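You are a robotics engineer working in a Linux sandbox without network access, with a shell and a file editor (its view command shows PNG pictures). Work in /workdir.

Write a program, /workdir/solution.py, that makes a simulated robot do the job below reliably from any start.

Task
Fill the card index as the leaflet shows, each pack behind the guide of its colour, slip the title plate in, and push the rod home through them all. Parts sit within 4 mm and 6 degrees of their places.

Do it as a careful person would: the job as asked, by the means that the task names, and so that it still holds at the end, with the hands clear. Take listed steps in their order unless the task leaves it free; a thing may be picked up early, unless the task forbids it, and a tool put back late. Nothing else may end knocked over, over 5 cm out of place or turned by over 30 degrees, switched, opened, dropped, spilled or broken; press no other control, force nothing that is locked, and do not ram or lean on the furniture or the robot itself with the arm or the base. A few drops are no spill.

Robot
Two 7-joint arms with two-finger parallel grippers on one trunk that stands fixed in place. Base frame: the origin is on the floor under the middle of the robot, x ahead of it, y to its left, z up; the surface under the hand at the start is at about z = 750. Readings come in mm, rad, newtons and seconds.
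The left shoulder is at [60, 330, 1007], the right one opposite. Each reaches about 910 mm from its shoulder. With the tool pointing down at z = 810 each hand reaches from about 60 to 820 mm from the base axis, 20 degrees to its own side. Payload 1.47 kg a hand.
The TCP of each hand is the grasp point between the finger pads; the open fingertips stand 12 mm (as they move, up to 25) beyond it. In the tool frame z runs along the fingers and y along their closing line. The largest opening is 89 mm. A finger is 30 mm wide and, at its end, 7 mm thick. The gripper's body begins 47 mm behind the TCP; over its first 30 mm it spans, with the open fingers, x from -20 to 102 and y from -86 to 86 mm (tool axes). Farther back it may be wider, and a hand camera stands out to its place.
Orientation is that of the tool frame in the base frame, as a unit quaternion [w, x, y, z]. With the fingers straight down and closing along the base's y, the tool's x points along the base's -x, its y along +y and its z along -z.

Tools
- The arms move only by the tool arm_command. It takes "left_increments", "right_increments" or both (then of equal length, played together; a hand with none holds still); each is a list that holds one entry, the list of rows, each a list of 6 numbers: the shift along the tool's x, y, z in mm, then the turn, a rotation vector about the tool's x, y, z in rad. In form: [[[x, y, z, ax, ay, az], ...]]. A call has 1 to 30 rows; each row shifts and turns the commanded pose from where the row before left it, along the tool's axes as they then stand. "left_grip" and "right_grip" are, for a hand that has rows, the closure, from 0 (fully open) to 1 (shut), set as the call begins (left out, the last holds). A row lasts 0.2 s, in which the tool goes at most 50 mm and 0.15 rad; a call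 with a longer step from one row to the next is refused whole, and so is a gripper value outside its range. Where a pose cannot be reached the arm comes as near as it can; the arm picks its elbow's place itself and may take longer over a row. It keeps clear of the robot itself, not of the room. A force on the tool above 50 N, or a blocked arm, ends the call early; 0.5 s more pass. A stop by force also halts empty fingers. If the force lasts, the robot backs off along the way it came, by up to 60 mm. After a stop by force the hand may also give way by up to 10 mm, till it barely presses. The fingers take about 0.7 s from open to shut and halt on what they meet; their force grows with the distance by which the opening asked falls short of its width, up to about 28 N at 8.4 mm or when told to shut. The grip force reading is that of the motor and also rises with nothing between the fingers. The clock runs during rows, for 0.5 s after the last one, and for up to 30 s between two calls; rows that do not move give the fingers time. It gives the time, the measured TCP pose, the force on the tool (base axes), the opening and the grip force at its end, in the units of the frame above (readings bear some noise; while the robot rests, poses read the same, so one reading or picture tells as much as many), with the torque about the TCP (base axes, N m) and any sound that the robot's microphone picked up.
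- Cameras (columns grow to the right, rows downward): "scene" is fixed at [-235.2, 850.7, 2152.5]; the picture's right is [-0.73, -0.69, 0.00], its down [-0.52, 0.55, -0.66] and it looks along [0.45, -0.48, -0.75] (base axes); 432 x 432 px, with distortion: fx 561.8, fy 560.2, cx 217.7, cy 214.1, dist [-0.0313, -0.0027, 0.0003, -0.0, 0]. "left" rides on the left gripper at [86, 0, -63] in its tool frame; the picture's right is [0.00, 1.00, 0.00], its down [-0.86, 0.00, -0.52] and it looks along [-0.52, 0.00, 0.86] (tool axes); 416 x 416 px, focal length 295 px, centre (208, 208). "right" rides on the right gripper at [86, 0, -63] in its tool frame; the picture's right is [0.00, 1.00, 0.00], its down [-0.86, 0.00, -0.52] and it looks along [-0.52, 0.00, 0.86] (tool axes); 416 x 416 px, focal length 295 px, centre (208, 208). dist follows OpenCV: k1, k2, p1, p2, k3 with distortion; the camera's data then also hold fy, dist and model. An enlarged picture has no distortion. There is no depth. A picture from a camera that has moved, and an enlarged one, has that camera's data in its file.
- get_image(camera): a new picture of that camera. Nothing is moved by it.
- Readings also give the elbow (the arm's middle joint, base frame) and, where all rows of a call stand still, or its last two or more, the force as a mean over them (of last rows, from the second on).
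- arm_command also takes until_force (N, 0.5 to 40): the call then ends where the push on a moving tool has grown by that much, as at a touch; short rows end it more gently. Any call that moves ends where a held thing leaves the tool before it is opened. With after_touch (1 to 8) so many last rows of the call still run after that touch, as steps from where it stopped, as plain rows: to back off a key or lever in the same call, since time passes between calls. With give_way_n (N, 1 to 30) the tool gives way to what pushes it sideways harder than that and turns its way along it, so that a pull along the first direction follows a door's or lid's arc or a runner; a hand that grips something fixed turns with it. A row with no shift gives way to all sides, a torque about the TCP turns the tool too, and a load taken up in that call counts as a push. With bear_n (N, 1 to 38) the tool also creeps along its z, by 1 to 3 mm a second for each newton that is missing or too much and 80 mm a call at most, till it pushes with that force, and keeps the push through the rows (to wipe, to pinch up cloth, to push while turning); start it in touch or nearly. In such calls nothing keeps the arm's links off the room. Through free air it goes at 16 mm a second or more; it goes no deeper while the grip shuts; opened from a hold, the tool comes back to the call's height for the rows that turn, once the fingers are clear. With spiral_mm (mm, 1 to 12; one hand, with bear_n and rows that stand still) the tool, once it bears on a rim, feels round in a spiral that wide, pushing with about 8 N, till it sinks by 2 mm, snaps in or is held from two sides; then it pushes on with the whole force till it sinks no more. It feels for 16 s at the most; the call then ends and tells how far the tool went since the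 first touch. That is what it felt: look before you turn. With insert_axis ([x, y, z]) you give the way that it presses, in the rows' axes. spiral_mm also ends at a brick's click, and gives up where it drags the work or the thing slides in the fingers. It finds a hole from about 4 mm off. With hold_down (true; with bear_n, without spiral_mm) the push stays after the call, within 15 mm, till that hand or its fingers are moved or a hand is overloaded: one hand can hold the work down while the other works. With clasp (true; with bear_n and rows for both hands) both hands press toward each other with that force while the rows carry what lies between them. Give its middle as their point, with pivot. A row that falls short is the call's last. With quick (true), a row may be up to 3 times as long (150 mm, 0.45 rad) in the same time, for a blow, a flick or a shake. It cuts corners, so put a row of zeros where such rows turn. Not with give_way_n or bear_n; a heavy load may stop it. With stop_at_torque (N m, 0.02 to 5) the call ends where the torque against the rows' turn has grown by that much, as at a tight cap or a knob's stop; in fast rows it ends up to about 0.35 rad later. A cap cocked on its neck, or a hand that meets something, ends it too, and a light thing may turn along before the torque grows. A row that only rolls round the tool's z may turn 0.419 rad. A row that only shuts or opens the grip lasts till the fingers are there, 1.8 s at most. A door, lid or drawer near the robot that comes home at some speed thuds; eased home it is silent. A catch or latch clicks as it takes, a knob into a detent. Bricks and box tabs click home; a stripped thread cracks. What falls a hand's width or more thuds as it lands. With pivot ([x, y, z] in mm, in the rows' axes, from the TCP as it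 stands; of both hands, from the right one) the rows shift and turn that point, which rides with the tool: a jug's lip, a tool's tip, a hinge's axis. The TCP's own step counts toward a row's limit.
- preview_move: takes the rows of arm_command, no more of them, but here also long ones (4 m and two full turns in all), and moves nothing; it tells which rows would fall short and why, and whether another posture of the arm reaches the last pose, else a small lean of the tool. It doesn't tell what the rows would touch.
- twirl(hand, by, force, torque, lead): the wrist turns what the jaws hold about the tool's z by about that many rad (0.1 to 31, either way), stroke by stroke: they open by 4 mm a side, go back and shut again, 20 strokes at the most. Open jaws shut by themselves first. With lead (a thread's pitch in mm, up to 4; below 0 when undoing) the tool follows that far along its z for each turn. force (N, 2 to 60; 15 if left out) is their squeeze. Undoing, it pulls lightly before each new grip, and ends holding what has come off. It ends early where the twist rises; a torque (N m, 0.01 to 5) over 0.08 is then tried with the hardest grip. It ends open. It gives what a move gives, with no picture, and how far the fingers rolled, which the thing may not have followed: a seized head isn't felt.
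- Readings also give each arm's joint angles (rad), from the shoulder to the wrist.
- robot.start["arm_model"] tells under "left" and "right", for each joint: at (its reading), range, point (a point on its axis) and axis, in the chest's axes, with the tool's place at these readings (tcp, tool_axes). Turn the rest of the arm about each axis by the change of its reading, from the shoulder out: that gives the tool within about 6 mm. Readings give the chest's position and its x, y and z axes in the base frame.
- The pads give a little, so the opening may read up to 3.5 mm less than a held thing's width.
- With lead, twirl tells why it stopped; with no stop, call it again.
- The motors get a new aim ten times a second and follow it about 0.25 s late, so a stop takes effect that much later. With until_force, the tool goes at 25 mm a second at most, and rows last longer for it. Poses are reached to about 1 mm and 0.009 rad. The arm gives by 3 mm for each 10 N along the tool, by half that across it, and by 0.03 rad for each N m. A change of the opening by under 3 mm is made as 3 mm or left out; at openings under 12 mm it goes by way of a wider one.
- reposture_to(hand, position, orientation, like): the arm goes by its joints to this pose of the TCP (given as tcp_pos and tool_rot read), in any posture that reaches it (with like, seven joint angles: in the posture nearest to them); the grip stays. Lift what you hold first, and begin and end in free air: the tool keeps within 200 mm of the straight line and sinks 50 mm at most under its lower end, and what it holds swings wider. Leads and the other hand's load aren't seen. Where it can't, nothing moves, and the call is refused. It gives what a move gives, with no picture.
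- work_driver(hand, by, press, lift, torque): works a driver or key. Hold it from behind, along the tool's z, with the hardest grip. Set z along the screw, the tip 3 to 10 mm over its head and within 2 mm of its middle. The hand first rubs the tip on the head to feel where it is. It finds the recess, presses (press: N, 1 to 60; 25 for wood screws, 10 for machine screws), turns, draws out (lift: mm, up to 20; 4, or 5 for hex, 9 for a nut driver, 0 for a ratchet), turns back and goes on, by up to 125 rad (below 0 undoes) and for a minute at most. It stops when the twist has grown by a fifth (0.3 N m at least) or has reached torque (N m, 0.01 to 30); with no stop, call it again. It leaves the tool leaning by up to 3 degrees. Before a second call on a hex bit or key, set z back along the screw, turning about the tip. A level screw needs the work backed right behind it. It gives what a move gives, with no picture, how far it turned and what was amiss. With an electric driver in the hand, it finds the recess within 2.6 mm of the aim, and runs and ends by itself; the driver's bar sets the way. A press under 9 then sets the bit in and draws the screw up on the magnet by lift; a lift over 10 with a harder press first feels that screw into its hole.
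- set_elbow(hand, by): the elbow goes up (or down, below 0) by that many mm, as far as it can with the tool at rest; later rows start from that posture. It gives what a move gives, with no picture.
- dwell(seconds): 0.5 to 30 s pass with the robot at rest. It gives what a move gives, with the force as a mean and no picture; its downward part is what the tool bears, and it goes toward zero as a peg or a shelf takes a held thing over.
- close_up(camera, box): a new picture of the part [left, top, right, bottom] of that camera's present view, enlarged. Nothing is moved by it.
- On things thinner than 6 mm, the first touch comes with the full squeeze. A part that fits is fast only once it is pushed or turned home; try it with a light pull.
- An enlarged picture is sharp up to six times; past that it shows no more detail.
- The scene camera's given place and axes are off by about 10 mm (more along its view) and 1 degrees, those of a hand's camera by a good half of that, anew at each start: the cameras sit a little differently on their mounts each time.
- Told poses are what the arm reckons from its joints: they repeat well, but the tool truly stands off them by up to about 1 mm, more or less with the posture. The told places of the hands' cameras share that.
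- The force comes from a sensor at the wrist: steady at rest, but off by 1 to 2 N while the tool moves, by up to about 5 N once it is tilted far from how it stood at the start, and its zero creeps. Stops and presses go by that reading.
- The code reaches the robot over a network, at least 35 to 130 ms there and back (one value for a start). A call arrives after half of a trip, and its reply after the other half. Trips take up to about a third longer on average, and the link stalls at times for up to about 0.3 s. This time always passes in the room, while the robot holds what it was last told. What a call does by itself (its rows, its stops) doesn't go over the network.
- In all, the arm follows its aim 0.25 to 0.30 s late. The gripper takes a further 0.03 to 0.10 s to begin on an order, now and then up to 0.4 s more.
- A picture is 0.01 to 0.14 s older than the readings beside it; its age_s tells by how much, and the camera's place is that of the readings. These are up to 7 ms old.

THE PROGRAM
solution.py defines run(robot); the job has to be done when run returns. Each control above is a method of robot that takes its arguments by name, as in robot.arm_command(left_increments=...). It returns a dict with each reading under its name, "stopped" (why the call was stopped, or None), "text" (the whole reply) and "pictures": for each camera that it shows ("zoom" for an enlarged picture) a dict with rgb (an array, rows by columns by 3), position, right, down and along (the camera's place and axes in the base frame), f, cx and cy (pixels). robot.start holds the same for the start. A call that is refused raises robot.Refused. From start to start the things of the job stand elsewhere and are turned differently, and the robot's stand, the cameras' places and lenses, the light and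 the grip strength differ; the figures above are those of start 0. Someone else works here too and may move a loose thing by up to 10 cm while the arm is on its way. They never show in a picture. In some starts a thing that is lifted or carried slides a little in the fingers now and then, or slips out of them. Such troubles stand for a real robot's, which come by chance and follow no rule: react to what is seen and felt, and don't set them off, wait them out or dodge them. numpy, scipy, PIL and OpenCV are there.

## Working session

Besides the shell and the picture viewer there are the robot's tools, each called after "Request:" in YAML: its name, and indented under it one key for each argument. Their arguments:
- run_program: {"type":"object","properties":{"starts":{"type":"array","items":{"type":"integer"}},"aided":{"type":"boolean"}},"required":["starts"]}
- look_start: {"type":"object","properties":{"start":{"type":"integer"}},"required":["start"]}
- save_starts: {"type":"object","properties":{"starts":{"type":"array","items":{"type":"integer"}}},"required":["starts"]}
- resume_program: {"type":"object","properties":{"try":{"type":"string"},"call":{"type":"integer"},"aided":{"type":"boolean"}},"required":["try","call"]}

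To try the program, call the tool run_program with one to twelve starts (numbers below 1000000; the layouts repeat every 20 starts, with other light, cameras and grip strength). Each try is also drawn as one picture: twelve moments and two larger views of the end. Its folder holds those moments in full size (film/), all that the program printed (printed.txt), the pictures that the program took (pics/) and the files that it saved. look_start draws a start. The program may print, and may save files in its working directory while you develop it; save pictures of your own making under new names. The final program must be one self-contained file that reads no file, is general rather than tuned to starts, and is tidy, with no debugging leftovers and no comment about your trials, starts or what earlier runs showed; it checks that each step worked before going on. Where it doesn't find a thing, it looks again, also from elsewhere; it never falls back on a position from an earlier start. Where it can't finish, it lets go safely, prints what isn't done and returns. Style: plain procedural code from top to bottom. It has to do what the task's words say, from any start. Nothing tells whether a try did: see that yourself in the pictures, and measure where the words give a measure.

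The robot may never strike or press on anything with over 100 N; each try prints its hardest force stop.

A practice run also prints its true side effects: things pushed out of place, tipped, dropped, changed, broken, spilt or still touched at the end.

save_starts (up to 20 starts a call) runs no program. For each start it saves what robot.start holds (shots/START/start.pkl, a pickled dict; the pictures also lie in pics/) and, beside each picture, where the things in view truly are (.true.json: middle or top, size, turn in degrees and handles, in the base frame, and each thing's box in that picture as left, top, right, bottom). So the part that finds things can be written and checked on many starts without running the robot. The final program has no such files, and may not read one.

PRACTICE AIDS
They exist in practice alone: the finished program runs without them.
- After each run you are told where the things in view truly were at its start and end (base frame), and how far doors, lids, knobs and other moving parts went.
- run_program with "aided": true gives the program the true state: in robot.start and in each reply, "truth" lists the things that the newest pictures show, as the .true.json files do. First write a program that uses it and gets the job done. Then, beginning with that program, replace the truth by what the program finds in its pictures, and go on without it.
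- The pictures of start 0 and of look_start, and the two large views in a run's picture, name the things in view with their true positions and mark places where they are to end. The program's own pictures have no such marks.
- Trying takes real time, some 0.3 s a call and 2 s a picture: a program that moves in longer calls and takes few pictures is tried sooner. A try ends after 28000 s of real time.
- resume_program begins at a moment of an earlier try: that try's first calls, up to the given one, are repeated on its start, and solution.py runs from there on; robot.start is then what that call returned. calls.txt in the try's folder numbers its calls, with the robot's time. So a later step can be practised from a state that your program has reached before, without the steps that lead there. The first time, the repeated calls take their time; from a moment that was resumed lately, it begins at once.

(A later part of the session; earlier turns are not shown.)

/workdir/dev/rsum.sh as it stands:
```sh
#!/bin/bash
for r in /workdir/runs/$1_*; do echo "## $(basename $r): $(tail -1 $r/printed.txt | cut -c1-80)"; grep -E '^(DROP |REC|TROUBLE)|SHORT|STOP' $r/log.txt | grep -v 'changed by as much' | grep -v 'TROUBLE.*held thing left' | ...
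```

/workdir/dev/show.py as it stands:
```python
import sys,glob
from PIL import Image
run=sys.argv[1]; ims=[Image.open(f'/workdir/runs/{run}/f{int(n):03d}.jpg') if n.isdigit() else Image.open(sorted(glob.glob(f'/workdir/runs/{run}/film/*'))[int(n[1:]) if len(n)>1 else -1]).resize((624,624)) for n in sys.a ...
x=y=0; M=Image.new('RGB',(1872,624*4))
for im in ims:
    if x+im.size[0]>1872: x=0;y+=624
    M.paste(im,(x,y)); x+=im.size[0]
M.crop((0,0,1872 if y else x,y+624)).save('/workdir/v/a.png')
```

Request:
run_program:
  starts: [209,210,211,212]

```text
start 209: the program crashed; ended at 973 s after 643 calls; force stops 0; side effects: none; picture: runs/030_start209/film.png
truly, at the start (base frame, mm): index case middle [506.0, 116.0, 794.0], turned 158.0 degrees; index pack middle [374.0, 408.0, 795.0], turned 18.0 degrees; tab guide middle [327.0, -278.0, 805.0], turned -28.0 degrees; index pack middle [407.0, 305.0, 795.0], turned 18.0 degrees; tab guide middle [372.0, -194.0, 805.0], turned -28.0 degrees; index pack middle [352.0, 476.0, 795.0], turned 18.0 degrees; tab guide middle [312.0, -307.0, 805.0], turned -28.0 degrees; index pack middle [396.0, 339.0, 795.0], turned 18.0 degrees; tab guide middle [387.0, -165.0, 805.0], turned -28.0 degrees; index pack middle [363.0, 442.0, 795.0], turned 18.0 degrees; tab guide middle [342.0, -250.0, 805.0], turned -28.0 degrees; index pack middle [385.0, 374.0, 795.0], turned 18.0 degrees; tab guide middle [357.0, -222.0, 805.0], turned -28.0 degrees; back stop middle [545.0, 275.0, 785.0], turned 1.0 degrees; title plate middle [402.0, -137.0, 778.0], turned -28.0 degrees; brass rod middle [598.0, -275.0, 770.0], turned 26.0 degrees
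truly, at the end (base frame, mm): index case middle [482.0, 14.0, 794.0], turned -90.0 degrees; index pack middle [374.0, 408.0, 795.0], turned 18.0 degrees; tab guide middle [327.0, -278.0, 805.0], turned -28.0 degrees; tab guide middle [372.0, -193.0, 805.0], turned -28.0 degrees; index pack middle [469.0, 15.0, 795.0], turned -90.0 degrees; tab guide middle [458.0, 16.0, 822.0], turned -78.0 degrees; index pack middle [497.0, 14.0, 795.0], turned -90.0 degrees; tab guide middle [482.0, 14.0, 805.0], turned -90.0 degrees; index pack middle [525.0, 15.0, 795.0], turned -90.0 degrees; tab guide middle [510.0, 14.0, 805.0], turned -90.0 degrees; index pack middle [553.0, 14.0, 795.0], turned -90.0 degrees; tab guide middle [539.0, 15.0, 805.0], turned -90.0 degrees; back stop middle [572.0, 15.0, 793.0], turned -90.0 degrees; title plate middle [403.0, -137.0, 778.0], turned -28.0 degrees; brass rod middle [598.0, -275.0, 770.0], turned 26.0 degrees; guide sorter middle [357.0, -222.0, 763.0], turned -28.0 degrees
e: the left hand did not get there (stopped in row 5 (left hand): the held thing left the tool; the commanded pose is now the measured one)
Traceback (most recent call last):
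  File "solution.py", line 1705, in run
    log('DROPS',DROPS); _run2(robot)
                        ~~~~~^^^^^^^
  File "solution.py", line 1653, in run
    _run(Counted(robot))
    ~~~~^^^^^^^^^^^^^^^^
  File "solution.py", line 1549, in run
    while steps and persist(robot, *steps[0][1:]):
                    ~~~~~~~^^^^^^^^^^^^^^^^^^^^^^
  File "solution.py", line 1651, in persist
    return _persist(robot,logged,*parts)
  File "solution.py", line 1531, in persist
    step(*parts)
    ~~~~^^^^^^^^
  File "solution.py", line 1649, in logged
    try: step(*p)
         ~~~~^^^^
  File "solution.py", line 1387, in file_card
    seek(part)
    ~~~~^^^^^^
  File "solution.py", line 1688, in seek
    try: _seek(item)
         ~~~~~^^^^^^
  File "solution.py", line 984, in seek
    T = spot(views, item, near, guesses) if views else None
        ~~~~^^^^^^^^^^^^^^^^^^^^^^^^^^^^
  File "solution.py", line 1693, in spot
    T=_spot(views,item,near,guesses); SN[0]+=1
  File "solution.py", line 967, in spot
    T = right_way_round(views, item, fit(views, item.shape, guess, spread(3, 3, 3, 3, 3, 3), scenery(item))[0])
                                     ~~~^^^^^^^^^^^^^^^^^^^^^^^^^^^^^^^^^^^^^^^^^^^^^^^^^^^^^^^^^^^^^^^^^^^
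  File "solution.py", line 1587, in fit
    T,q=_fit(views,shape,guess,slack,others)
        ~~~~^^^^^^^^^^^^^^^^^^^^^^^^^^^^^^^^
  File "solution.py", line 326, in fit
    T = nudged(guess, search(views, shape, guess, others, slack))
                      ~~~~~~^^^^^^^^^^^^^^^^^^^^^^^^^^^^^^^^^^^^
  File "solution.py", line 302, in search
    found = measure_edges(views, shape, T, others, reach)
  File "solution.py", line 293, in measure_edges
    pixels, normals, gains = trace(view, shape, T, others)
                             ~~~~~^^^^^^^^^^^^^^^^^^^^^^^^
  File "solution.py", line 262, in trace
    rays = points - apply(inverse(T), view.eye[:3, 3])
                          ~~~~~~~^^^
  File "solution.py", line 31, in inverse
    return pose(-T[:3, :3].T @ T[:3, 3], T[:3, :3].T)
                 ~^^^^^^^^
TypeError: 'NoneType' object is not subscriptable

start 210: the program crashed; ended at 230 s after 141 calls; force stops 0; side effects: none; picture: runs/030_start210/film.png
truly, at the start (base frame, mm): index case middle [594.0, -15.0, 794.0], turned -92.0 degrees; index pack middle [512.0, 291.0, 795.0], turned 11.0 degrees; tab guide middle [602.0, -364.0, 805.0], turned 35.0 degrees; index pack middle [532.0, 185.0, 795.0], turned 11.0 degrees; tab guide middle [548.0, -285.0, 805.0], turned 35.0 degrees; index pack middle [499.0, 362.0, 795.0], turned 11.0 degrees; tab guide middle [620.0, -391.0, 805.0], turned 35.0 degrees; index pack middle [525.0, 220.0, 795.0], turned 11.0 degrees; tab guide middle [529.0, -259.0, 805.0], turned 35.0 degrees; index pack middle [505.0, 326.0, 795.0], turned 11.0 degrees; tab guide middle [584.0, -338.0, 805.0], turned 35.0 degrees; index pack middle [519.0, 255.0, 795.0], turned 11.0 degrees; tab guide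 middle [566.0, -312.0, 805.0], turned 35.0 degrees; back stop middle [738.0, 263.0, 785.0], turned -19.0 degrees; title plate middle [511.0, -233.0, 778.0], turned 35.0 degrees; brass rod middle [737.0, -241.0, 770.0], turned -1.0 degrees
truly, at the end (base frame, mm): index case middle [572.0, 1.0, 794.0], turned -90.0 degrees; index pack middle [512.0, 291.0, 795.0], turned 11.0 degrees; tab guide middle [602.0, -364.0, 805.0], turned 35.0 degrees; index pack middle [532.0, 185.0, 795.0], turned 11.0 degrees; tab guide middle [548.0, -285.0, 805.0], turned 35.0 degrees; index pack middle [499.0, 362.0, 795.0], turned 11.0 degrees; tab guide middle [620.0, -391.0, 805.0], turned 35.0 degrees; index pack middle [525.0, 220.0, 795.0], turned 11.0 degrees; tab guide middle [529.0, -259.0, 805.0], turned 35.0 degrees; index pack middle [505.0, 326.0, 795.0], turned 11.0 degrees; tab guide middle [584.0, -338.0, 805.0], turned 35.0 degrees; index pack middle [519.0, 255.0, 795.0], turned 11.0 degrees; tab guide middle [566.0, -312.0, 805.0], turned 35.0 degrees; back stop middle [740.0, 261.0, 785.0], turned -16.0 degrees; title plate middle [511.0, -233.0, 778.0], turned 35.0 degrees; brass rod middle [737.0, -241.0, 770.0], turned -1.0 degrees
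: the left hand did not get there (stopped in row 10 (left hand): the held thing left the tool; the commanded pose is now the measured one)
Traceback (most recent call last):
  File "solution.py", line 1705, in run
    log('DROPS',DROPS); _run2(robot)
                        ~~~~~^^^^^^^
  File "solution.py", line 1653, in run
    _run(Counted(robot))
    ~~~~^^^^^^^^^^^^^^^^
  File "solution.py", line 1549, in run
    while steps and persist(robot, *steps[0][1:]):
                    ~~~~~~~^^^^^^^^^^^^^^^^^^^^^^
  File "solution.py", line 1651, in persist
    return _persist(robot,logged,*parts)
  File "solution.py", line 1531, in persist
    step(*parts)
    ~~~~^^^^^^^^
  File "solution.py", line 1649, in logged
    try: step(*p)
         ~~~~^^^^
  File "solution.py", line 1387, in file_card
    seek(part)
    ~~~~^^^^^^
  File "solution.py", line 1688, in seek
    try: _seek(item)
         ~~~~~^^^^^^
  File "solution.py", line 984, in seek
    T = spot(views, item, near, guesses) if views else None
        ~~~~^^^^^^^^^^^^^^^^^^^^^^^^^^^^
  File "solution.py", line 1693, in spot
    T=_spot(views,item,near,guesses); SN[0]+=1
  File "solution.py", line 967, in spot
    T = right_way_round(views, item, fit(views, item.shape, guess, spread(3, 3, 3, 3, 3, 3), scenery(item))[0])
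                                     ~~~^^^^^^^^^^^^^^^^^^^^^^^^^^^^^^^^^^^^^^^^^^^^^^^^^^^^^^^^^^^^^^^^^^^
  File "solution.py", line 1587, in fit
    T,q=_fit(views,shape,guess,slack,others)
        ~~~~^^^^^^^^^^^^^^^^^^^^^^^^^^^^^^^^
  File "solution.py", line 326, in fit
    T = nudged(guess, search(views, shape, guess, others, slack))
                      ~~~~~~^^^^^^^^^^^^^^^^^^^^^^^^^^^^^^^^^^^^
  File "solution.py", line 302, in search
    found = measure_edges(views, shape, T, others, reach)
  File "solution.py", line 293, in measure_edges
    pixels, normals, gains = trace(view, shape, T, others)
                             ~~~~~^^^^^^^^^^^^^^^^^^^^^^^^
  File "solution.py", line 262, in trace
    rays = points - apply(inverse(T), view.eye[:3, 3])
                          ~~~~~~~^^^
  File "solution.py", line 31, in inverse
    return pose(-T[:3, :3].T @ T[:3, 3], T[:3, :3].T)
                 ~^^^^^^^^
TypeError: 'NoneType' object is not subscriptable

start 211: the program ran to its end; ended at 1220 s after 823 calls; force stops 0; side effects: index guide white on the floor; picture: runs/030_start211/film.png
truly, at the start (base frame, mm): index case middle [672.0, -26.0, 794.0], turned -34.0 degrees; index pack middle [518.0, 346.0, 795.0], turned 32.0 degrees; tab guide middle [478.0, -214.0, 805.0], turned 4.0 degrees; index pack middle [574.0, 254.0, 795.0], turned 32.0 degrees; tab guide middle [471.0, -118.0, 805.0], turned 4.0 degrees; index pack middle [480.0, 407.0, 795.0], turned 32.0 degrees; tab guide middle [480.0, -246.0, 805.0], turned 4.0 degrees; index pack middle [555.0, 285.0, 795.0], turned 32.0 degrees; tab guide middle [469.0, -86.0, 805.0], turned 4.0 degrees; index pack middle [499.0, 377.0, 795.0], turned 32.0 degrees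; tab guide middle [476.0, -182.0, 805.0], turned 4.0 degrees; index pack middle [536.0, 315.0, 795.0], turned 32.0 degrees; tab guide middle [473.0, -150.0, 805.0], turned 4.0 degrees; back stop middle [721.0, 202.0, 785.0], turned -40.0 degrees; title plate middle [467.0, -54.0, 778.0], turned 4.0 degrees; brass rod middle [793.0, -325.0, 770.0], turned -2.0 degrees
truly, at the end (base frame, mm): index case middle [569.0, 67.0, 794.0], turned -100.0 degrees; index pack middle [500.0, 79.0, 795.0], turned -100.0 degrees; tab guide middle [383.0, -95.0, 1.0], turned 73.0 degrees; index pack middle [528.0, 74.0, 795.0], turned -100.0 degrees; tab guide middle [514.0, 77.0, 805.0], turned -100.0 degrees; index pack middle [556.0, 70.0, 795.0], turned -100.0 degrees; tab guide middle [542.0, 72.0, 805.0], turned -100.0 degrees; index pack middle [584.0, 65.0, 795.0], turned -100.0 degrees; tab guide middle [569.0, 67.0, 805.0], turned -100.0 degrees; index pack middle [611.0, 61.0, 795.0], turned -100.0 degrees; tab guide middle [597.0, 63.0, 805.0], turned -100.0 degrees; index pack middle [639.0, 56.0, 795.0], turned -100.0 degrees; tab guide middle [625.0, 57.0, 805.0], turned -100.0 degrees; back stop middle [657.0, 52.0, 793.0], turned -100.0 degrees; title plate middle [468.0, -54.0, 778.0], turned 3.0 degrees; brass rod middle [793.0, -325.0, 770.0], turned -2.0 degrees
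Trouble: the left hand did not get there (the held thing left the tool)
Trouble: the left hand did not get there (the held thing left the tool)
Trouble: the left hand did not get there (the held thing left the tool)
Trouble: the right hand did not get there (the held thing left the tool)
Trouble: it found no way there; nothing moved
Trouble: it found no way there; nothing moved
Trouble: it found no way there; nothing moved
Trouble: it found no way there; nothing moved
Trouble: it found no way there; nothing moved
Trouble: it found no way there; nothing moved
Trouble: it found no way there; nothing moved
Not done: grey guide, title plate, rod

start 212: the program ran to its end; ended at 1567 s after 979 calls; force stops 0; side effects: none; picture: runs/030_start212/film.png
truly, at the start (base frame, mm): index case middle [634.0, -3.0, 794.0], turned -89.0 degrees; index pack middle [598.0, 350.0, 795.0], turned 8.0 degrees; tab guide middle [671.0, -377.0, 805.0], turned 24.0 degrees; index pack middle [614.0, 243.0, 795.0], turned 8.0 degrees; tab guide middle [632.0, -289.0, 805.0], turned 24.0 degrees; index pack middle [587.0, 421.0, 795.0], turned 8.0 degrees; tab guide middle [684.0, -406.0, 805.0], turned 24.0 degrees; index pack middle [609.0, 279.0, 795.0], turned 8.0 degrees; tab guide middle [619.0, -260.0, 805.0], turned 24.0 degrees; index pack middle [593.0, 386.0, 795.0], turned 8.0 degrees; tab guide middle [658.0, -347.0, 805.0], turned 24.0 degrees; index pack middle [603.0, 314.0, 795.0], turned 8.0 degrees; tab guide middle [645.0, -318.0, 805.0], turned 24.0 degrees; back stop middle [869.0, 300.0, 785.0], turned -18.0 degrees; title plate middle [606.0, -230.0, 778.0], turned 24.0 degrees; brass rod middle [780.0, -335.0, 770.0], turned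 0.0 degrees
truly, at the end (base frame, mm): index case middle [583.0, 15.0, 794.0], turned -90.0 degrees; index pack middle [513.0, 14.0, 795.0], turned -90.0 degrees; tab guide middle [499.0, 15.0, 805.0], turned -90.0 degrees; index pack middle [542.0, 14.0, 795.0], turned -90.0 degrees; tab guide middle [528.0, 14.0, 805.0], turned -90.0 degrees; index pack middle [569.0, 14.0, 795.0], turned 90.0 degrees; tab guide middle [555.0, 15.0, 805.0], turned -90.0 degrees; index pack middle [598.0, 15.0, 795.0], turned -90.0 degrees; tab guide middle [583.0, 15.0, 805.0], turned -90.0 degrees; index pack middle [626.0, 15.0, 795.0], turned -90.0 degrees; tab guide middle [612.0, 15.0, 805.0], turned -90.0 degrees; index pack middle [654.0, 16.0, 795.0], turned -90.0 degrees; tab guide middle [640.0, 15.0, 805.0], turned -90.0 degrees; back stop middle [673.0, 15.0, 793.0], turned -90.0 degrees; title plate middle [478.0, 15.0, 819.0], turned -90.0 degrees; brass rod middle [575.0, 13.0, 769.0], turned -90.0 degrees
Trouble: the left hand did not get there (the held thing left the tool)
Trouble: the left hand did not get there (out of reach)
Trouble: the left hand did not get there (out of reach)
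Trouble: the back stop does not go into its slot
Trouble: the left hand did not get there (the held thing left the tool)
Trouble: the left hand did not get there (the held thing left the tool)
Trouble: the right hand did not get there (the held thing left the tool)
The card index is filled.
```

```bash
cd /workdir && dev/rsum.sh 030 170; ls runs/030_start211 | grep '^s[0-9]'; ls runs/030_start212 | grep '^s[0-9]'
```

```text
## 030_start209: TypeError: 'NoneType' object is not subscriptable
 STOP 246.0 stopped in row 4 (right hand): the held thing left the tool; the commanded pose is now the measured one
REC seek orange guide [ 367.4 -226.6 757.1 0.9 -0.1 -28.0] in case [241.4 -13.0 7.8 0.9 -0.1 61.6] cpu 5
REC plan ('right', 'w2.4 at [38. 0. 82.] dir [-0. 0. -1.] cam [ 1. -0. -0.]', np.float64(16.4))
 STOP 429.7 stopped in row 5 (right hand): the held thing left the tool; the commanded pose is now the measured one
REC seek green guide [ 347.5 -253.3 757.2 -0.3 -0.1 -28.1] in case [268.5 -32.9 7.7 -0.3 -0.1 61.7] cpu 5
REC plan ('right', 'w2.4 at [22. 0. 82.] dir [-0. 0. -1.] cam [ 1. -0. -0.]', np.float64(16.4))
DROP pink pack at [428.5 244.4 869.7 0.0 -0.2 -12.7] in case [-229.4 50.7 119.5 -0.0 -0.1 77.0]
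REC seek pink pack [422.3 245.5 749.9 0.0 0.0 -12.8] in case [-231.2 44.3 -0.1 0.1 -0. 77.1 ] cpu 5
REC plan ('left', 'w12.0 at [-12. 0. 62.] dir [-0. 0. -1.] cam [ 1. -0. -0.]', np.float64(26.0))
 STOP 738.9 stopped in row 18 (left hand): the held thing left the tool; the commanded pose is now the measured one
REC seek blue pack [431.3 160.0 749.9 0.0 -0. -55.5] in case [-145.4 53.1 -0.3 0.1 -0.1 34.4] cpu 6
REC plan ('left', 'w12.0 at [-26. 0. 62.] dir [-0. 0. -1.] cam [ 1. -0. -0.]', np.float64(26.0))
DROP blue guide at [444.3 -10.5 869.3 -0.2 -0.2 -85.0] in case [ 24.3 65.6 118.9 -0.3 -0.2 4.7]
REC seek blue guide [443.0 -11.5 785.2 -24.7 -30.7 -76.6] in case [ 25.4 64.3 35.1 -24.5 -30.7 13.1] cpu 6
REC plan ('left', 'w2.4 at [-8. 0. 82.] dir [-0. 0. -1.] cam [ 1. -0. -0.]', np.float64(9.4))
 STOP 955.9 stopped in row 5 (left hand): the held thing left the tool; the commanded pose is now the measured one
TROUBLE 973.4 call 643 'NoneType' object is not subscriptable
## 030_start210: TypeError: 'NoneType' object is not subscriptable
 STOP 145.1 stopped in row 4 (left hand): the held thing left the tool; the commanded pose is now the measured one
REC seek back stop [737.6 265. 750.2 0.5 -0.0 -17.3] in case [-263.3 272.5 0.1 0.5 -0.0 72.3 ] cpu 5
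REC plan ('left', 'w14.0 at [ 0. -0. 58.] dir [ 0.3 -0. -1. ] cam [ 1. -0. 0.3]', np.float64(28.0))
 STOP 211.7 stopped in row 10 (left hand): the held thing left the tool; the commanded pose is now the measured one
TROUBLE 230.1 call 141 'NoneType' object is not subscriptable
## 030_start211: Not done: grey guide, title plate, rod
DROP back stop at [672.9 88.5 870.4 -0.0 -0.1 -85.3] in case [-38.4 202.1 120.4 0.0 -0.0 15.1]
REC seek back stop [675.6 81.8 809.6 0.1 0.1 -84.1] in case [-31.9 206.2 59.7 0.1 -0. 16.2] cpu 5
REC plan ('left', 'w14.0 at [ 0. -0. 58.] dir [ 0.3 -0. -1. ] cam [ 1. -0. 0.3]', np.float64(28.0))
DROP green pack at [575.7 153.7 870.3 -0.0 -0.4 -61.8] in case [-85.7 95.7 119.8 0. -0.3 39.0]
REC seek green pack [611.1 155.7 755.8 -89.7 0.1 -32.4] in case [-94.1 129.8 5.9 -89.7 0.0 68.3] cpu 5
REC plan ('left', 'w74.0 at [-19. 4. 37.] dir [-0. 1. -0.] cam [ 1. 0. -0.]', np.float64(81.0))
REC hand w12.0 at [-41. 0. 37.] dir [1. 0. 0.] cam [ 0. 0. -1.] [ 506.4 -0. 996.4 -104. 44.1 80.1]
REC hand w12.0 at [ 4. 0. 62.] dir [-0. 0. -1.] cam [ 1. -0. -0.] [481.0 -26.1 966.2 -33.4 39.8 67.0]
DROP blue pack at [514.2 301.7 869.6 -0.1 -0.2 -7.5] in case [-219.0 7.4 119.2 -0. -0.2 93.1]
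REC seek blue pack [493.8 299.3 776.2 0.1 -0. -18.7] in case [-213.7 -12.7 25.8 0.1 -0.0 82.0] cpu 6
REC plan ('left', 'w12.0 at [-26. 0. 62.] dir [-0. 0. -1.] cam [ 1. -0. -0.]', np.float64(26.0))
DROP grey guide at [491.1 -43.0 870.1 -0.1 0.0 -60.5] in case [121.6 46.9 120.0 -0.1 0.1 39.7]
REC seek grey guide [508.2 -16.9 776.0 72.2 -28.4 -52.9] in case [ 93.6 58.2 26.2 72.1 -28.5 47.3] cpu 6
REC plan ('right', 'w2.4 at [37. 0. 66.] dir [-0.6 0. -0.8] cam [-0.8 0. 0.6]', np.float64(16.4))
TROUBLE 1195.9 call 805 it found no way there; nothing moved
TROUBLE 1196.9 call 807 it found no way there; nothing moved
TROUBLE 1197.9 call 809 it found no way there; nothing moved
TROUBLE 1198.9 call 811 it found no way there; nothing moved
TROUBLE 1200.0 call 813 it found no way there; nothing moved
TROUBLE 1201.0 call 815 it found no way there; nothing moved
TROUBLE 1202.0 call 817 it found no way there; nothing moved
## 030_start212: The card index is filled.
DROP back stop at [867.9 300.7 869.1 0.0 0.1 -17.6 ] in case [-284.3 389. 118.4 0.0 0.0 72.2]
 SHORT left [ 833.3 242.8 984.6 -161.5 -8.3 -66.4] goal [ 834.2 242.6 1000. -161.7 -8.2 -66.4] other [ 450.2 -314.7 1100.3 180. -10.1 0. ] ['left hand out of reach, appro
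TROUBLE 196.0 call 110 the left hand did not get there (out of reach)
REC plan ('left', 'w14.0 at [-19. -0. 58.] dir [ 0.3 -0. -0.9] cam [ 0.9 -0. 0.3]', np.float64(28.0))
 SHORT left [ 831.5 242.6 990.8 -161.5 -8.3 -66.4] goal [ 833.3 242.8 1000. -161.5 -8.3 -66.4] other [ 450.2 -314.7 1100.3 180. -10.1 0. ] ['left hand out of reach, appro
TROUBLE 199.2 call 112 the left hand did not get there (out of reach)
REC plan ('left', 'w14.0 at [-37. -0. 58.] dir [ 0.3 -0. -0.9] cam [ 0.9 -0. 0.3]', np.float64(28.0))
TROUBLE 317.1 call 191 the back stop does not go into its slot
DROP pink pack at [606.6 175.6 870.2 0. 0. -29.1] in case [-160.0 129.2 119.1 -0.1 -0.0 60.3]
REC seek pink pack [605.4 176.0 749.5 0.1 0.1 -28.4] in case [-161.4 126.7 -0.7 0.0 0.1 61.4] cpu 5
REC plan ('left', 'w12.0 at [-12. 0. 62.] dir [-0. 0. -1.] cam [ 1. -0. -0.]', np.float64(26.0))
DROP blue pack at [589.8 360.7 870.7 -0.2 -0.2 -5.6] in case [-345.3 113.4 119.5 -0.3 -0.2 83.9]
REC seek blue pack [ 536.8 377.2 811.1 -179.7 83.0 9.0] in case [-363.1 58.7 61.3 -179.0 83.0 99.5] cpu 6
REC plan ('left', 'w12.0 at [-41. 0. 37.] dir [1. 0. 0.] cam [ 0. 0. -1.]', np.float64(26.0))
REC hand w12.0 at [38. 0. 62.] dir [-0. 0. -1.] cam [ 1. -0. -0.] [481.0 26.1 966.2 33.4 39.8 -67.0]
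DROP grey guide at [ 668.0 -377.2 869.6 -0.2 0.1 24.2] in case [391.5 188.5 119.1 -0.1 0.1 114.2]
REC seek grey guide [ 663.0 -379. 757.5 -0.0 0.2 24.2] in case [396.7 182.0 7.8 -0.0 0.1 113.6] cpu 5
REC plan ('right', 'w2.4 at [-38. 0. 82.] dir [-0. 0. -1.] cam [ 1. -0. -0.]', np.float64(16.4))
s01_spot.jpg
s02_spot.jpg
s03_spot.jpg
s04_spot.jpg
s01_spot.jpg
s02_spot.jpg
s03_spot.jpg
s04_spot.jpg
```

```bash
cd /workdir && sed -n '/REC seek grey guide/,$p' runs/030_start211/log.txt | cut -c1-200 | head -14; sed -n '800,823p' runs/030_start211/calls.txt | tr '\n' ';'; echo; awk '/TROUBLE 199.2/{f=1} f{print} /== orange pack/{exit}' runs/030_start212/log.txt | grep -v settle | cut -c1-170 | head -64
```

```text
REC seek grey guide [508.29 -16.99 776.05  72.21 -28.4  -52.92] in case [ 93.63  58.22  26.27  72.13 -28.53  47.34] cpu 6
REC plan ('right', 'w2.4 at [37.  0. 66.] dir [-0.6  0.  -0.8] cam [-0.8  0.   0.6]', np.float64(16.4))
  jaws 1181.7 right 16.4 16.9 0.0 F [-0.3 -0.1 -0.1]
  fit 223 grey guide r 0.6 d [ 0.47  0.51 -0.23  0.42  0.11  0.25] at [508.71 -16.95 776.64  72.54 -28.6  -52.72]
  settle right 1.3 [ 0.02  0.12 -0.78] 0.43 F [-0.3 -0.1  0.1] w 16.9 j3 -0.035
  glide 1189.1 right {'pace': 3, 'until_force': 4} miss [ 0.76  0.86  0.02  0.12 -0.26 -0.22] F [-0.2  0.1 -0.3] w 16.9 False
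  jaws 1190.3 right 0 2.3 24.5 F [-0.5  1.   0.8]
TROUBLE 1195.9 call 805 it found no way there; nothing moved
TROUBLE 1196.9 call 807 it found no way there; nothing moved
TROUBLE 1197.9 call 809 it found no way there; nothing moved
TROUBLE 1198.9 call 811 it found no way there; nothing moved
TROUBLE 1200.0 call 813 it found no way there; nothing moved
TROUBLE 1201.0 call 815 it found no way there; nothing moved
TROUBLE 1202.0 call 817 it found no way there; nothing moved
800 1187.2 s arm_command;801 1189.1 s arm_command;802 1190.3 s arm_command;803 1193.7 s arm_command;804 1195.9 s arm_command;805 1196.9 s arm_command;806 1197.9 s arm_command;807 1198.9 s arm_command;808 1200.0 s arm_command;809 1201.0 s arm_command;810 1202.0 s arm_command;811 1208.6 s arm_command;812 1212.6 s arm_command;813 1213.8 s arm_command;814 1216.1 s arm_command;815 1216.9 s reposture_to;816 1220.4 s reposture_to;
TROUBLE 199.2 call 112 the left hand did not get there (out of reach)
REC plan ('left', 'w14.0 at [-37.  -0.  58.] dir [ 0.3 -0.  -0.9] cam [ 0.9 -0.   0.3]', np.float64(28.0))
  jaws 205.9 left 28.0 28.5 0.0 F [ 0.1 -0.4  0.1]
  fit 026 back stop l 0.8 d [ 0.19  0.22  0.65  0.05  0.01 -0.07] at [868.72 301.29 750.19   0.88  -0.06 -19.93]
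  glide 215.0 left {'pace': 3, 'until_force': 4} miss [ 0.32 -0.42  0.11  0.08 -0.11 -0.08] F [ 0.1 -0.3  0. ] w 28.5 False
  jaws 216.5 left 0 14.1 25.0 F [ 0.4 -0.2  0.1]
  fit 027 case l 0.7 d [ 0.22  0.54  0.81 -0.03  0.   -0.45] at [480.01  15.59 751.36  -0.03   0.   -90.34]
  fit 028 case r 0.77 d [ 0.24  0.23 -1.27  0.02 -0.12  0.51] at [480.24  15.35 750.09  -0.02  -0.12 -89.83]
  fit 029 back stop lr 0.75 d [-0.3   0.79  1.46  1.09  0.07 -0.17] at [673.65  17.42 871.91   0.98  -0.05 -90.02]
  glide 241.7 left {'pace': 5, 'until_force': 5} miss [ 0.01 -0.03 -0.35 -0.31 -0.12  0.09] F [ 0.3 -0.5 -0.7] w 14.1 False
  fit 030 case l 0.73 d [ 0.29  0.39 -0.37  0.02 -0.    0.09] at [480.4   15.3  750.99   0.02  -0.   -90.25]
  fit 031 case r 0.75 d [-0.07 -0.27 -0.8   0.05 -0.12  0.41] at [480.12  15.38 750.19   0.07  -0.13 -89.84]
  fit 032 back stop lr 0.77 d [-0.11  0.3  -1.07 -0.31 -0.26 -0.48] at [670.94  15.89 815.96  -0.61   3.13 -91.01]
  STOP 249.4 stopped in row 16 (left hand): the force on the tool changed by as much as was asked; the commanded pose now lies on the row's line, as far along as t
  glide 249.4 left {'pace': 2, 'until_force': 5} miss [ 6.44 -0.25 -9.6  -0.21 -0.85  0.09] F [-0.2  0.2 -0.4] w 14.1 True
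  fit 033 case l 0.69 d [ 0.09 -0.02  0.74 -0.05 -0.   -0.4 ] at [480.38  15.21 751.73  -0.05  -0.   -90.64]
  fit 034 case r 0.76 d [-0.76 -0.35 -1.66 -0.03 -0.03  0.4 ] at [480.04  15.97 750.06  -0.08  -0.03 -90.25]
  fit 035 back stop lr 0.75 d [ 0.43  0.46  1.1   0.33 -0.1  -0.25] at [673.86  14.33 871.53   0.23   0.1  -90.07]
  glide 262.8 left {'pace': 5, 'until_force': 5} miss [ 0.03  0.11 -0.09  0.06 -0.06 -0.05] F [ 0.2 -0.5 -0.7] w 14.1 False
  fit 036 case l 0.72 d [-0.15 -0.24 -0.53  0.02 -0.01  0.05] at [480.14  15.36 751.19   0.02  -0.01 -90.59]
  fit 037 case r 0.75 d [-0.59 -0.16 -0.98 -0.   -0.    0.36] at [479.99  15.95 750.21   0.02  -0.01 -90.23]
  fit 038 back stop lr 0.77 d [-0.25 -0.37 -0.87 -0.23 -0.15  0.09] at [671.06  12.56 816.42  -0.28  -3.28 -90.5 ]
  STOP 275.3 stopped in row 15 (left hand): the force on the tool changed by as much as was asked; the commanded pose now lies on the row's line, as far along as t
  glide 275.3 left {'pace': 2, 'until_force': 5} miss [  0.38   0.95 -10.28   0.15   1.45   0.17] F [-0.1 -0.5  0.3] w 14.1 True
  fit 039 case l 0.71 d [-0.27  0.27  0.39  0.01 -0.    0.52] at [480.41  15.63 751.59   0.01  -0.   -90.08]
  fit 040 case r 0.77 d [-0.65 -0.24 -1.65 -0.1   0.03  0.35] at [480.18  16.27 749.93  -0.09   0.03 -89.73]
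  fit 041 back stop lr 0.76 d [-0.05  0.54  1.04  0.32  0.04 -0.03] at [674.34  12.67 872.24   0.42  -0.18 -90.57]
  glide 288.5 left {'pace': 5, 'until_force': 5} miss [ 0.1   0.17 -0.04  0.05 -0.23  0.03] F [ 0.1 -0.5 -0.9] w 14.1 False
  fit 042 case l 0.72 d [ 0.03 -0.16 -0.28  0.04  0.02 -0.09] at [480.25  15.59 751.31   0.04   0.02 -90.16]
  fit 043 case r 0.73 d [-0.67 -0.07 -1.14 -0.02  0.04  0.41] at [480.18  16.26 750.17   0.02   0.06 -89.76]
  fit 044 back stop lr 0.76 d [ 0.11 -0.25 -1.1  -0.21 -0.02  0.08] at [671.16  16.48 816.09  -0.16   3.48 -90.01]
  STOP 296.4 stopped in row 17 (left hand): the force on the tool changed by as much as was asked; the commanded pose now lies on the row's line, as far along as t
  glide 296.4 left {'pace': 2, 'until_force': 5} miss [ 5.71 -0.53 -7.71  0.17 -0.94 -0.11] F [0.9 0.3 0.4] w 14.1 True
  fit 045 case l 0.69 d [-0.27 -0.8   0.47 -0.06  0.   -0.4 ] at [479.45  15.87 751.77  -0.06   0.   -90.56]
  fit 046 case r 0.77 d [-0.43 -0.14 -1.73 -0.01 -0.04  0.45] at [479.31  16.3  750.05  -0.07  -0.04 -90.11]
  fit 047 back stop lr 0.75 d [-0.11  0.56  1.12  0.44  0.11 -0.07] at [673.89  15.19 872.49   0.16  -0.02 -90.16]
  glide 309.8 left {'pace': 5, 'until_force': 5} miss [-0.65 -0.6   0.47 -0.16 -0.2   0.13] F [-0.1 -0.6 -0.9] w 14.1 False
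  fit 048 case l 0.72 d [-0.1   0.23 -0.72  0.02 -0.02 -0.04] at [479.68  15.97 751.05   0.02  -0.02 -90.6 ]
  fit 049 case r 0.75 d [-0.32 -0.41 -0.9  -0.02 -0.01  0.49] at [479.27  16.29 750.15   0.    -0.03 -90.12]
  fit 050 back stop lr 0.77 d [ 0.08 -0.23 -0.98 -0.24 -0.05  0.17] at [670.58  13.54 815.73  -0.35  -3.14 -90.57]
  STOP 317.1 stopped in row 14 (left hand): the force on the tool changed by as much as was asked; the commanded pose now lies on the row's line, as far along as t
  glide 317.1 left {'pace': 2, 'until_force': 5} miss [ -0.15   0.88 -10.54   0.19   1.72  -0.01] F [ 0.2 -0.3  0.3] w 14.1 True
TROUBLE 317.1 call 191 the back stop does not go into its slot
  fit 051 case l 0.69 d [ 0.28 -0.11  0.55 -0.03 -0.01  0.48] at [479.57  15.69 751.6   -0.03  -0.01 -90.12]
  fit 052 case r 0.75 d [-0.5   0.42 -1.62  0.02 -0.02  0.31] at [479.99  16.19 749.99  -0.01  -0.03 -89.82]
  fit 053 back stop lr 0.75 d [-0.05  0.21  1.    0.28 -0.04 -0.22] at [673.17  13.77 871.18   0.12   0.04 -90.71]
  glide 335.2 left {'pace': 5, 'until_force': 5} miss [ 0.   -0.09 -0.29 -0.05 -0.07  0.23] F [ 0.1 -0.3 -0.7] w 14.1 False
  fit 054 case l 0.72 d [-0.28 -0.08 -0.16  0.04  0.02 -0.16] at [479.49  15.98 751.44   0.04   0.02 -90.28]
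  fit 055 case r 0.73 d [-0.23  0.24 -1.25  0.06  0.01  0.47] at [479.73  16.21 750.19   0.1    0.03 -89.81]
  fit 056 back stop lr 0.75 d [ 0.06 -0.31 -1.2  -0.23  0.02  0.09] at [670.22  16.37 816.23  -0.21   3.36 -90.26]
  STOP 342.9 stopped in row 16 (left hand): the force on the tool changed by as much as was asked; the commanded pose now lies on the row's line, as far along as t
  glide 342.9 left {'pace': 2, 'until_force': 5} miss [ 5.97 -0.13 -9.01 -0.19 -0.56  0.19] F [-0.2 -0.4  0.6] w 14.1 True
  fit 057 case l 0.7 d [-0.02  0.08  0.12 -0.04 -0.   -0.29] at [479.57  15.99 751.56  -0.04  -0.   -90.57]
  fit 058 case r 0.75 d [ 0.23  0.11 -1.57  0.03 -0.06  0.39] at [479.69  15.76 749.99  -0.01  -0.07 -90.18]
  fit 059 back stop lr 0.76 d [-0.13  0.2   1.11  0.21 -0.12 -0.07] at [672.81  15.43 872.07   0.14   0.36 -90.44]
  glide 356.3 left {'pace': 5, 'until_force': 5} miss [-0.02 -0.21  0.02  0.3  -0.26 -0.01] F [-0.1 -0.4 -0.7] w 14.1 False
  fit 060 case l 0.73 d [ 0.04 -0.01 -0.28  0.02 -0.01 -0.01] at [479.57  15.96 751.29   0.02  -0.01 -90.58]
  fit 061 case r 0.75 d [ 0.11  0.06 -1.17  0.08 -0.07  0.39] at [479.63  15.85 750.12   0.1   -0.08 -90.19]
  fit 062 back stop lr 0.74 d [ 0.09 -0.17 -1.03 -0.29  0.11  0.17] at [671.27  13.31 815.98  -0.03  -2.9  -90.3 ]
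  STOP 368.7 stopped in row 14 (left hand): the force on the tool changed by as much as was asked; the commanded pose now lies on the row's line, as far along as t
  glide 368.7 left {'pace': 2, 'until_force': 5} miss [ -0.58   0.22 -10.2   -0.07   1.51  -0.17] F [-0.1 -1.3 -0.1] w 14.1 True
  fit 063 case l 0.68 d [ 0.3   0.06  0.07 -0.03 -0.01  0.33] at [479.62  15.65 751.36  -0.03  -0.01 -90.25]
  fit 064 case r 0.75 d [-0.89  0.27 -1.37 -0.    0.03  0.43] at [479.9   16.54 749.99  -0.04   0.01 -89.82]
  fit 065 back stop lr 0.77 d [ 0.33  0.23  0.78  0.23  0.13 -0.12] at [673.7   13.63 871.63   0.43   0.2  -90.98]
```

```bash
cd /workdir && awk '/TROUBLE 199.2/{f=1} f{print} /== orange pack/{exit}' runs/030_start212/log.txt | cut -c1-170 | tail -14; echo; for r in runs/027_*; do awk '/== back stop/{f=1} f{print} /== orange pack/{exit}' $r/log.txt | grep -c "pace': 2,"; done | tr '\n' ' '; grep -h "pace': 2," runs/027_*/log.txt runs/024_*/log.txt | awk '{print $NF}' | sort | uniq -c; python3 dev/show.py 030_start212 32 38
```

```text
  fit 063 case l 0.68 d [ 0.3   0.06  0.07 -0.03 -0.01  0.33] at [479.62  15.65 751.36  -0.03  -0.01 -90.25]
  fit 064 case r 0.75 d [-0.89  0.27 -1.37 -0.    0.03  0.43] at [479.9   16.54 749.99  -0.04   0.01 -89.82]
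  fit 065 back stop lr 0.77 d [ 0.33  0.23  0.78  0.23  0.13 -0.12] at [673.7   13.63 871.63   0.43   0.2  -90.98]
  glide 382.0 left {'pace': 5, 'until_force': 5} miss [-0.57  0.11  0.5   0.1  -0.2   0.03] F [-0.1 -0.5 -0.9] w 14.1 False
  fit 066 case l 0.72 d [-0.21 -0.1  -0.14  0.04  0.02  0.03] at [479.52  15.86 751.21   0.04   0.02 -90.22]
  fit 067 case r 0.74 d [-0.75  0.25 -1.06  0.02  0.02  0.38] at [479.78  16.61 750.15   0.06   0.04 -89.84]
  fit 068 back stop lr 0.75 d [-0.24 -0.35 -0.65 -0.21 -0.25  0.03] at [670.39  16.7  815.64  -0.11   3.23 -90.22]
  settle left 1.5 [-0.44 -0.12  0.32] 0.12 F [-0.2 -0.5 -0.8] w 14.1 j3 0.148
  glide 390.5 left {'pace': 2, 'until_force': 5} miss [ 0.28  0.2   0.29  0.07 -0.27  0.12] F [ 0.6 -0.4 -0.8] w 14.1 False
  glide 393.0 left {'pace': 4, 'until_force': 7} miss [ 0.52 -0.69 -0.06 -0.01 -0.19  0.11] F [-0.4 -0.4 -0.1] w 14.1 False
  jaws 394.3 left 23.0 23.9 0.0 F [-0.2 -0.5 -0.2]
  fit 069 case r 0.79 d [ 0.44 -0.58 -1.01  0.1   0.    0.85] at [478.94  15.42 750.2    0.14   0.02 -89.37]
  fit 070 back stop r 0.85 d [ 0.68  0.02 -0.77  0.03  0.04  0.01] at [673.13  14.43 758.56   0.06   0.06 -90.21]
== orange pack call 252 t 403.6

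1 1 1 1 1 1 1 1     190 False
      5 True
```

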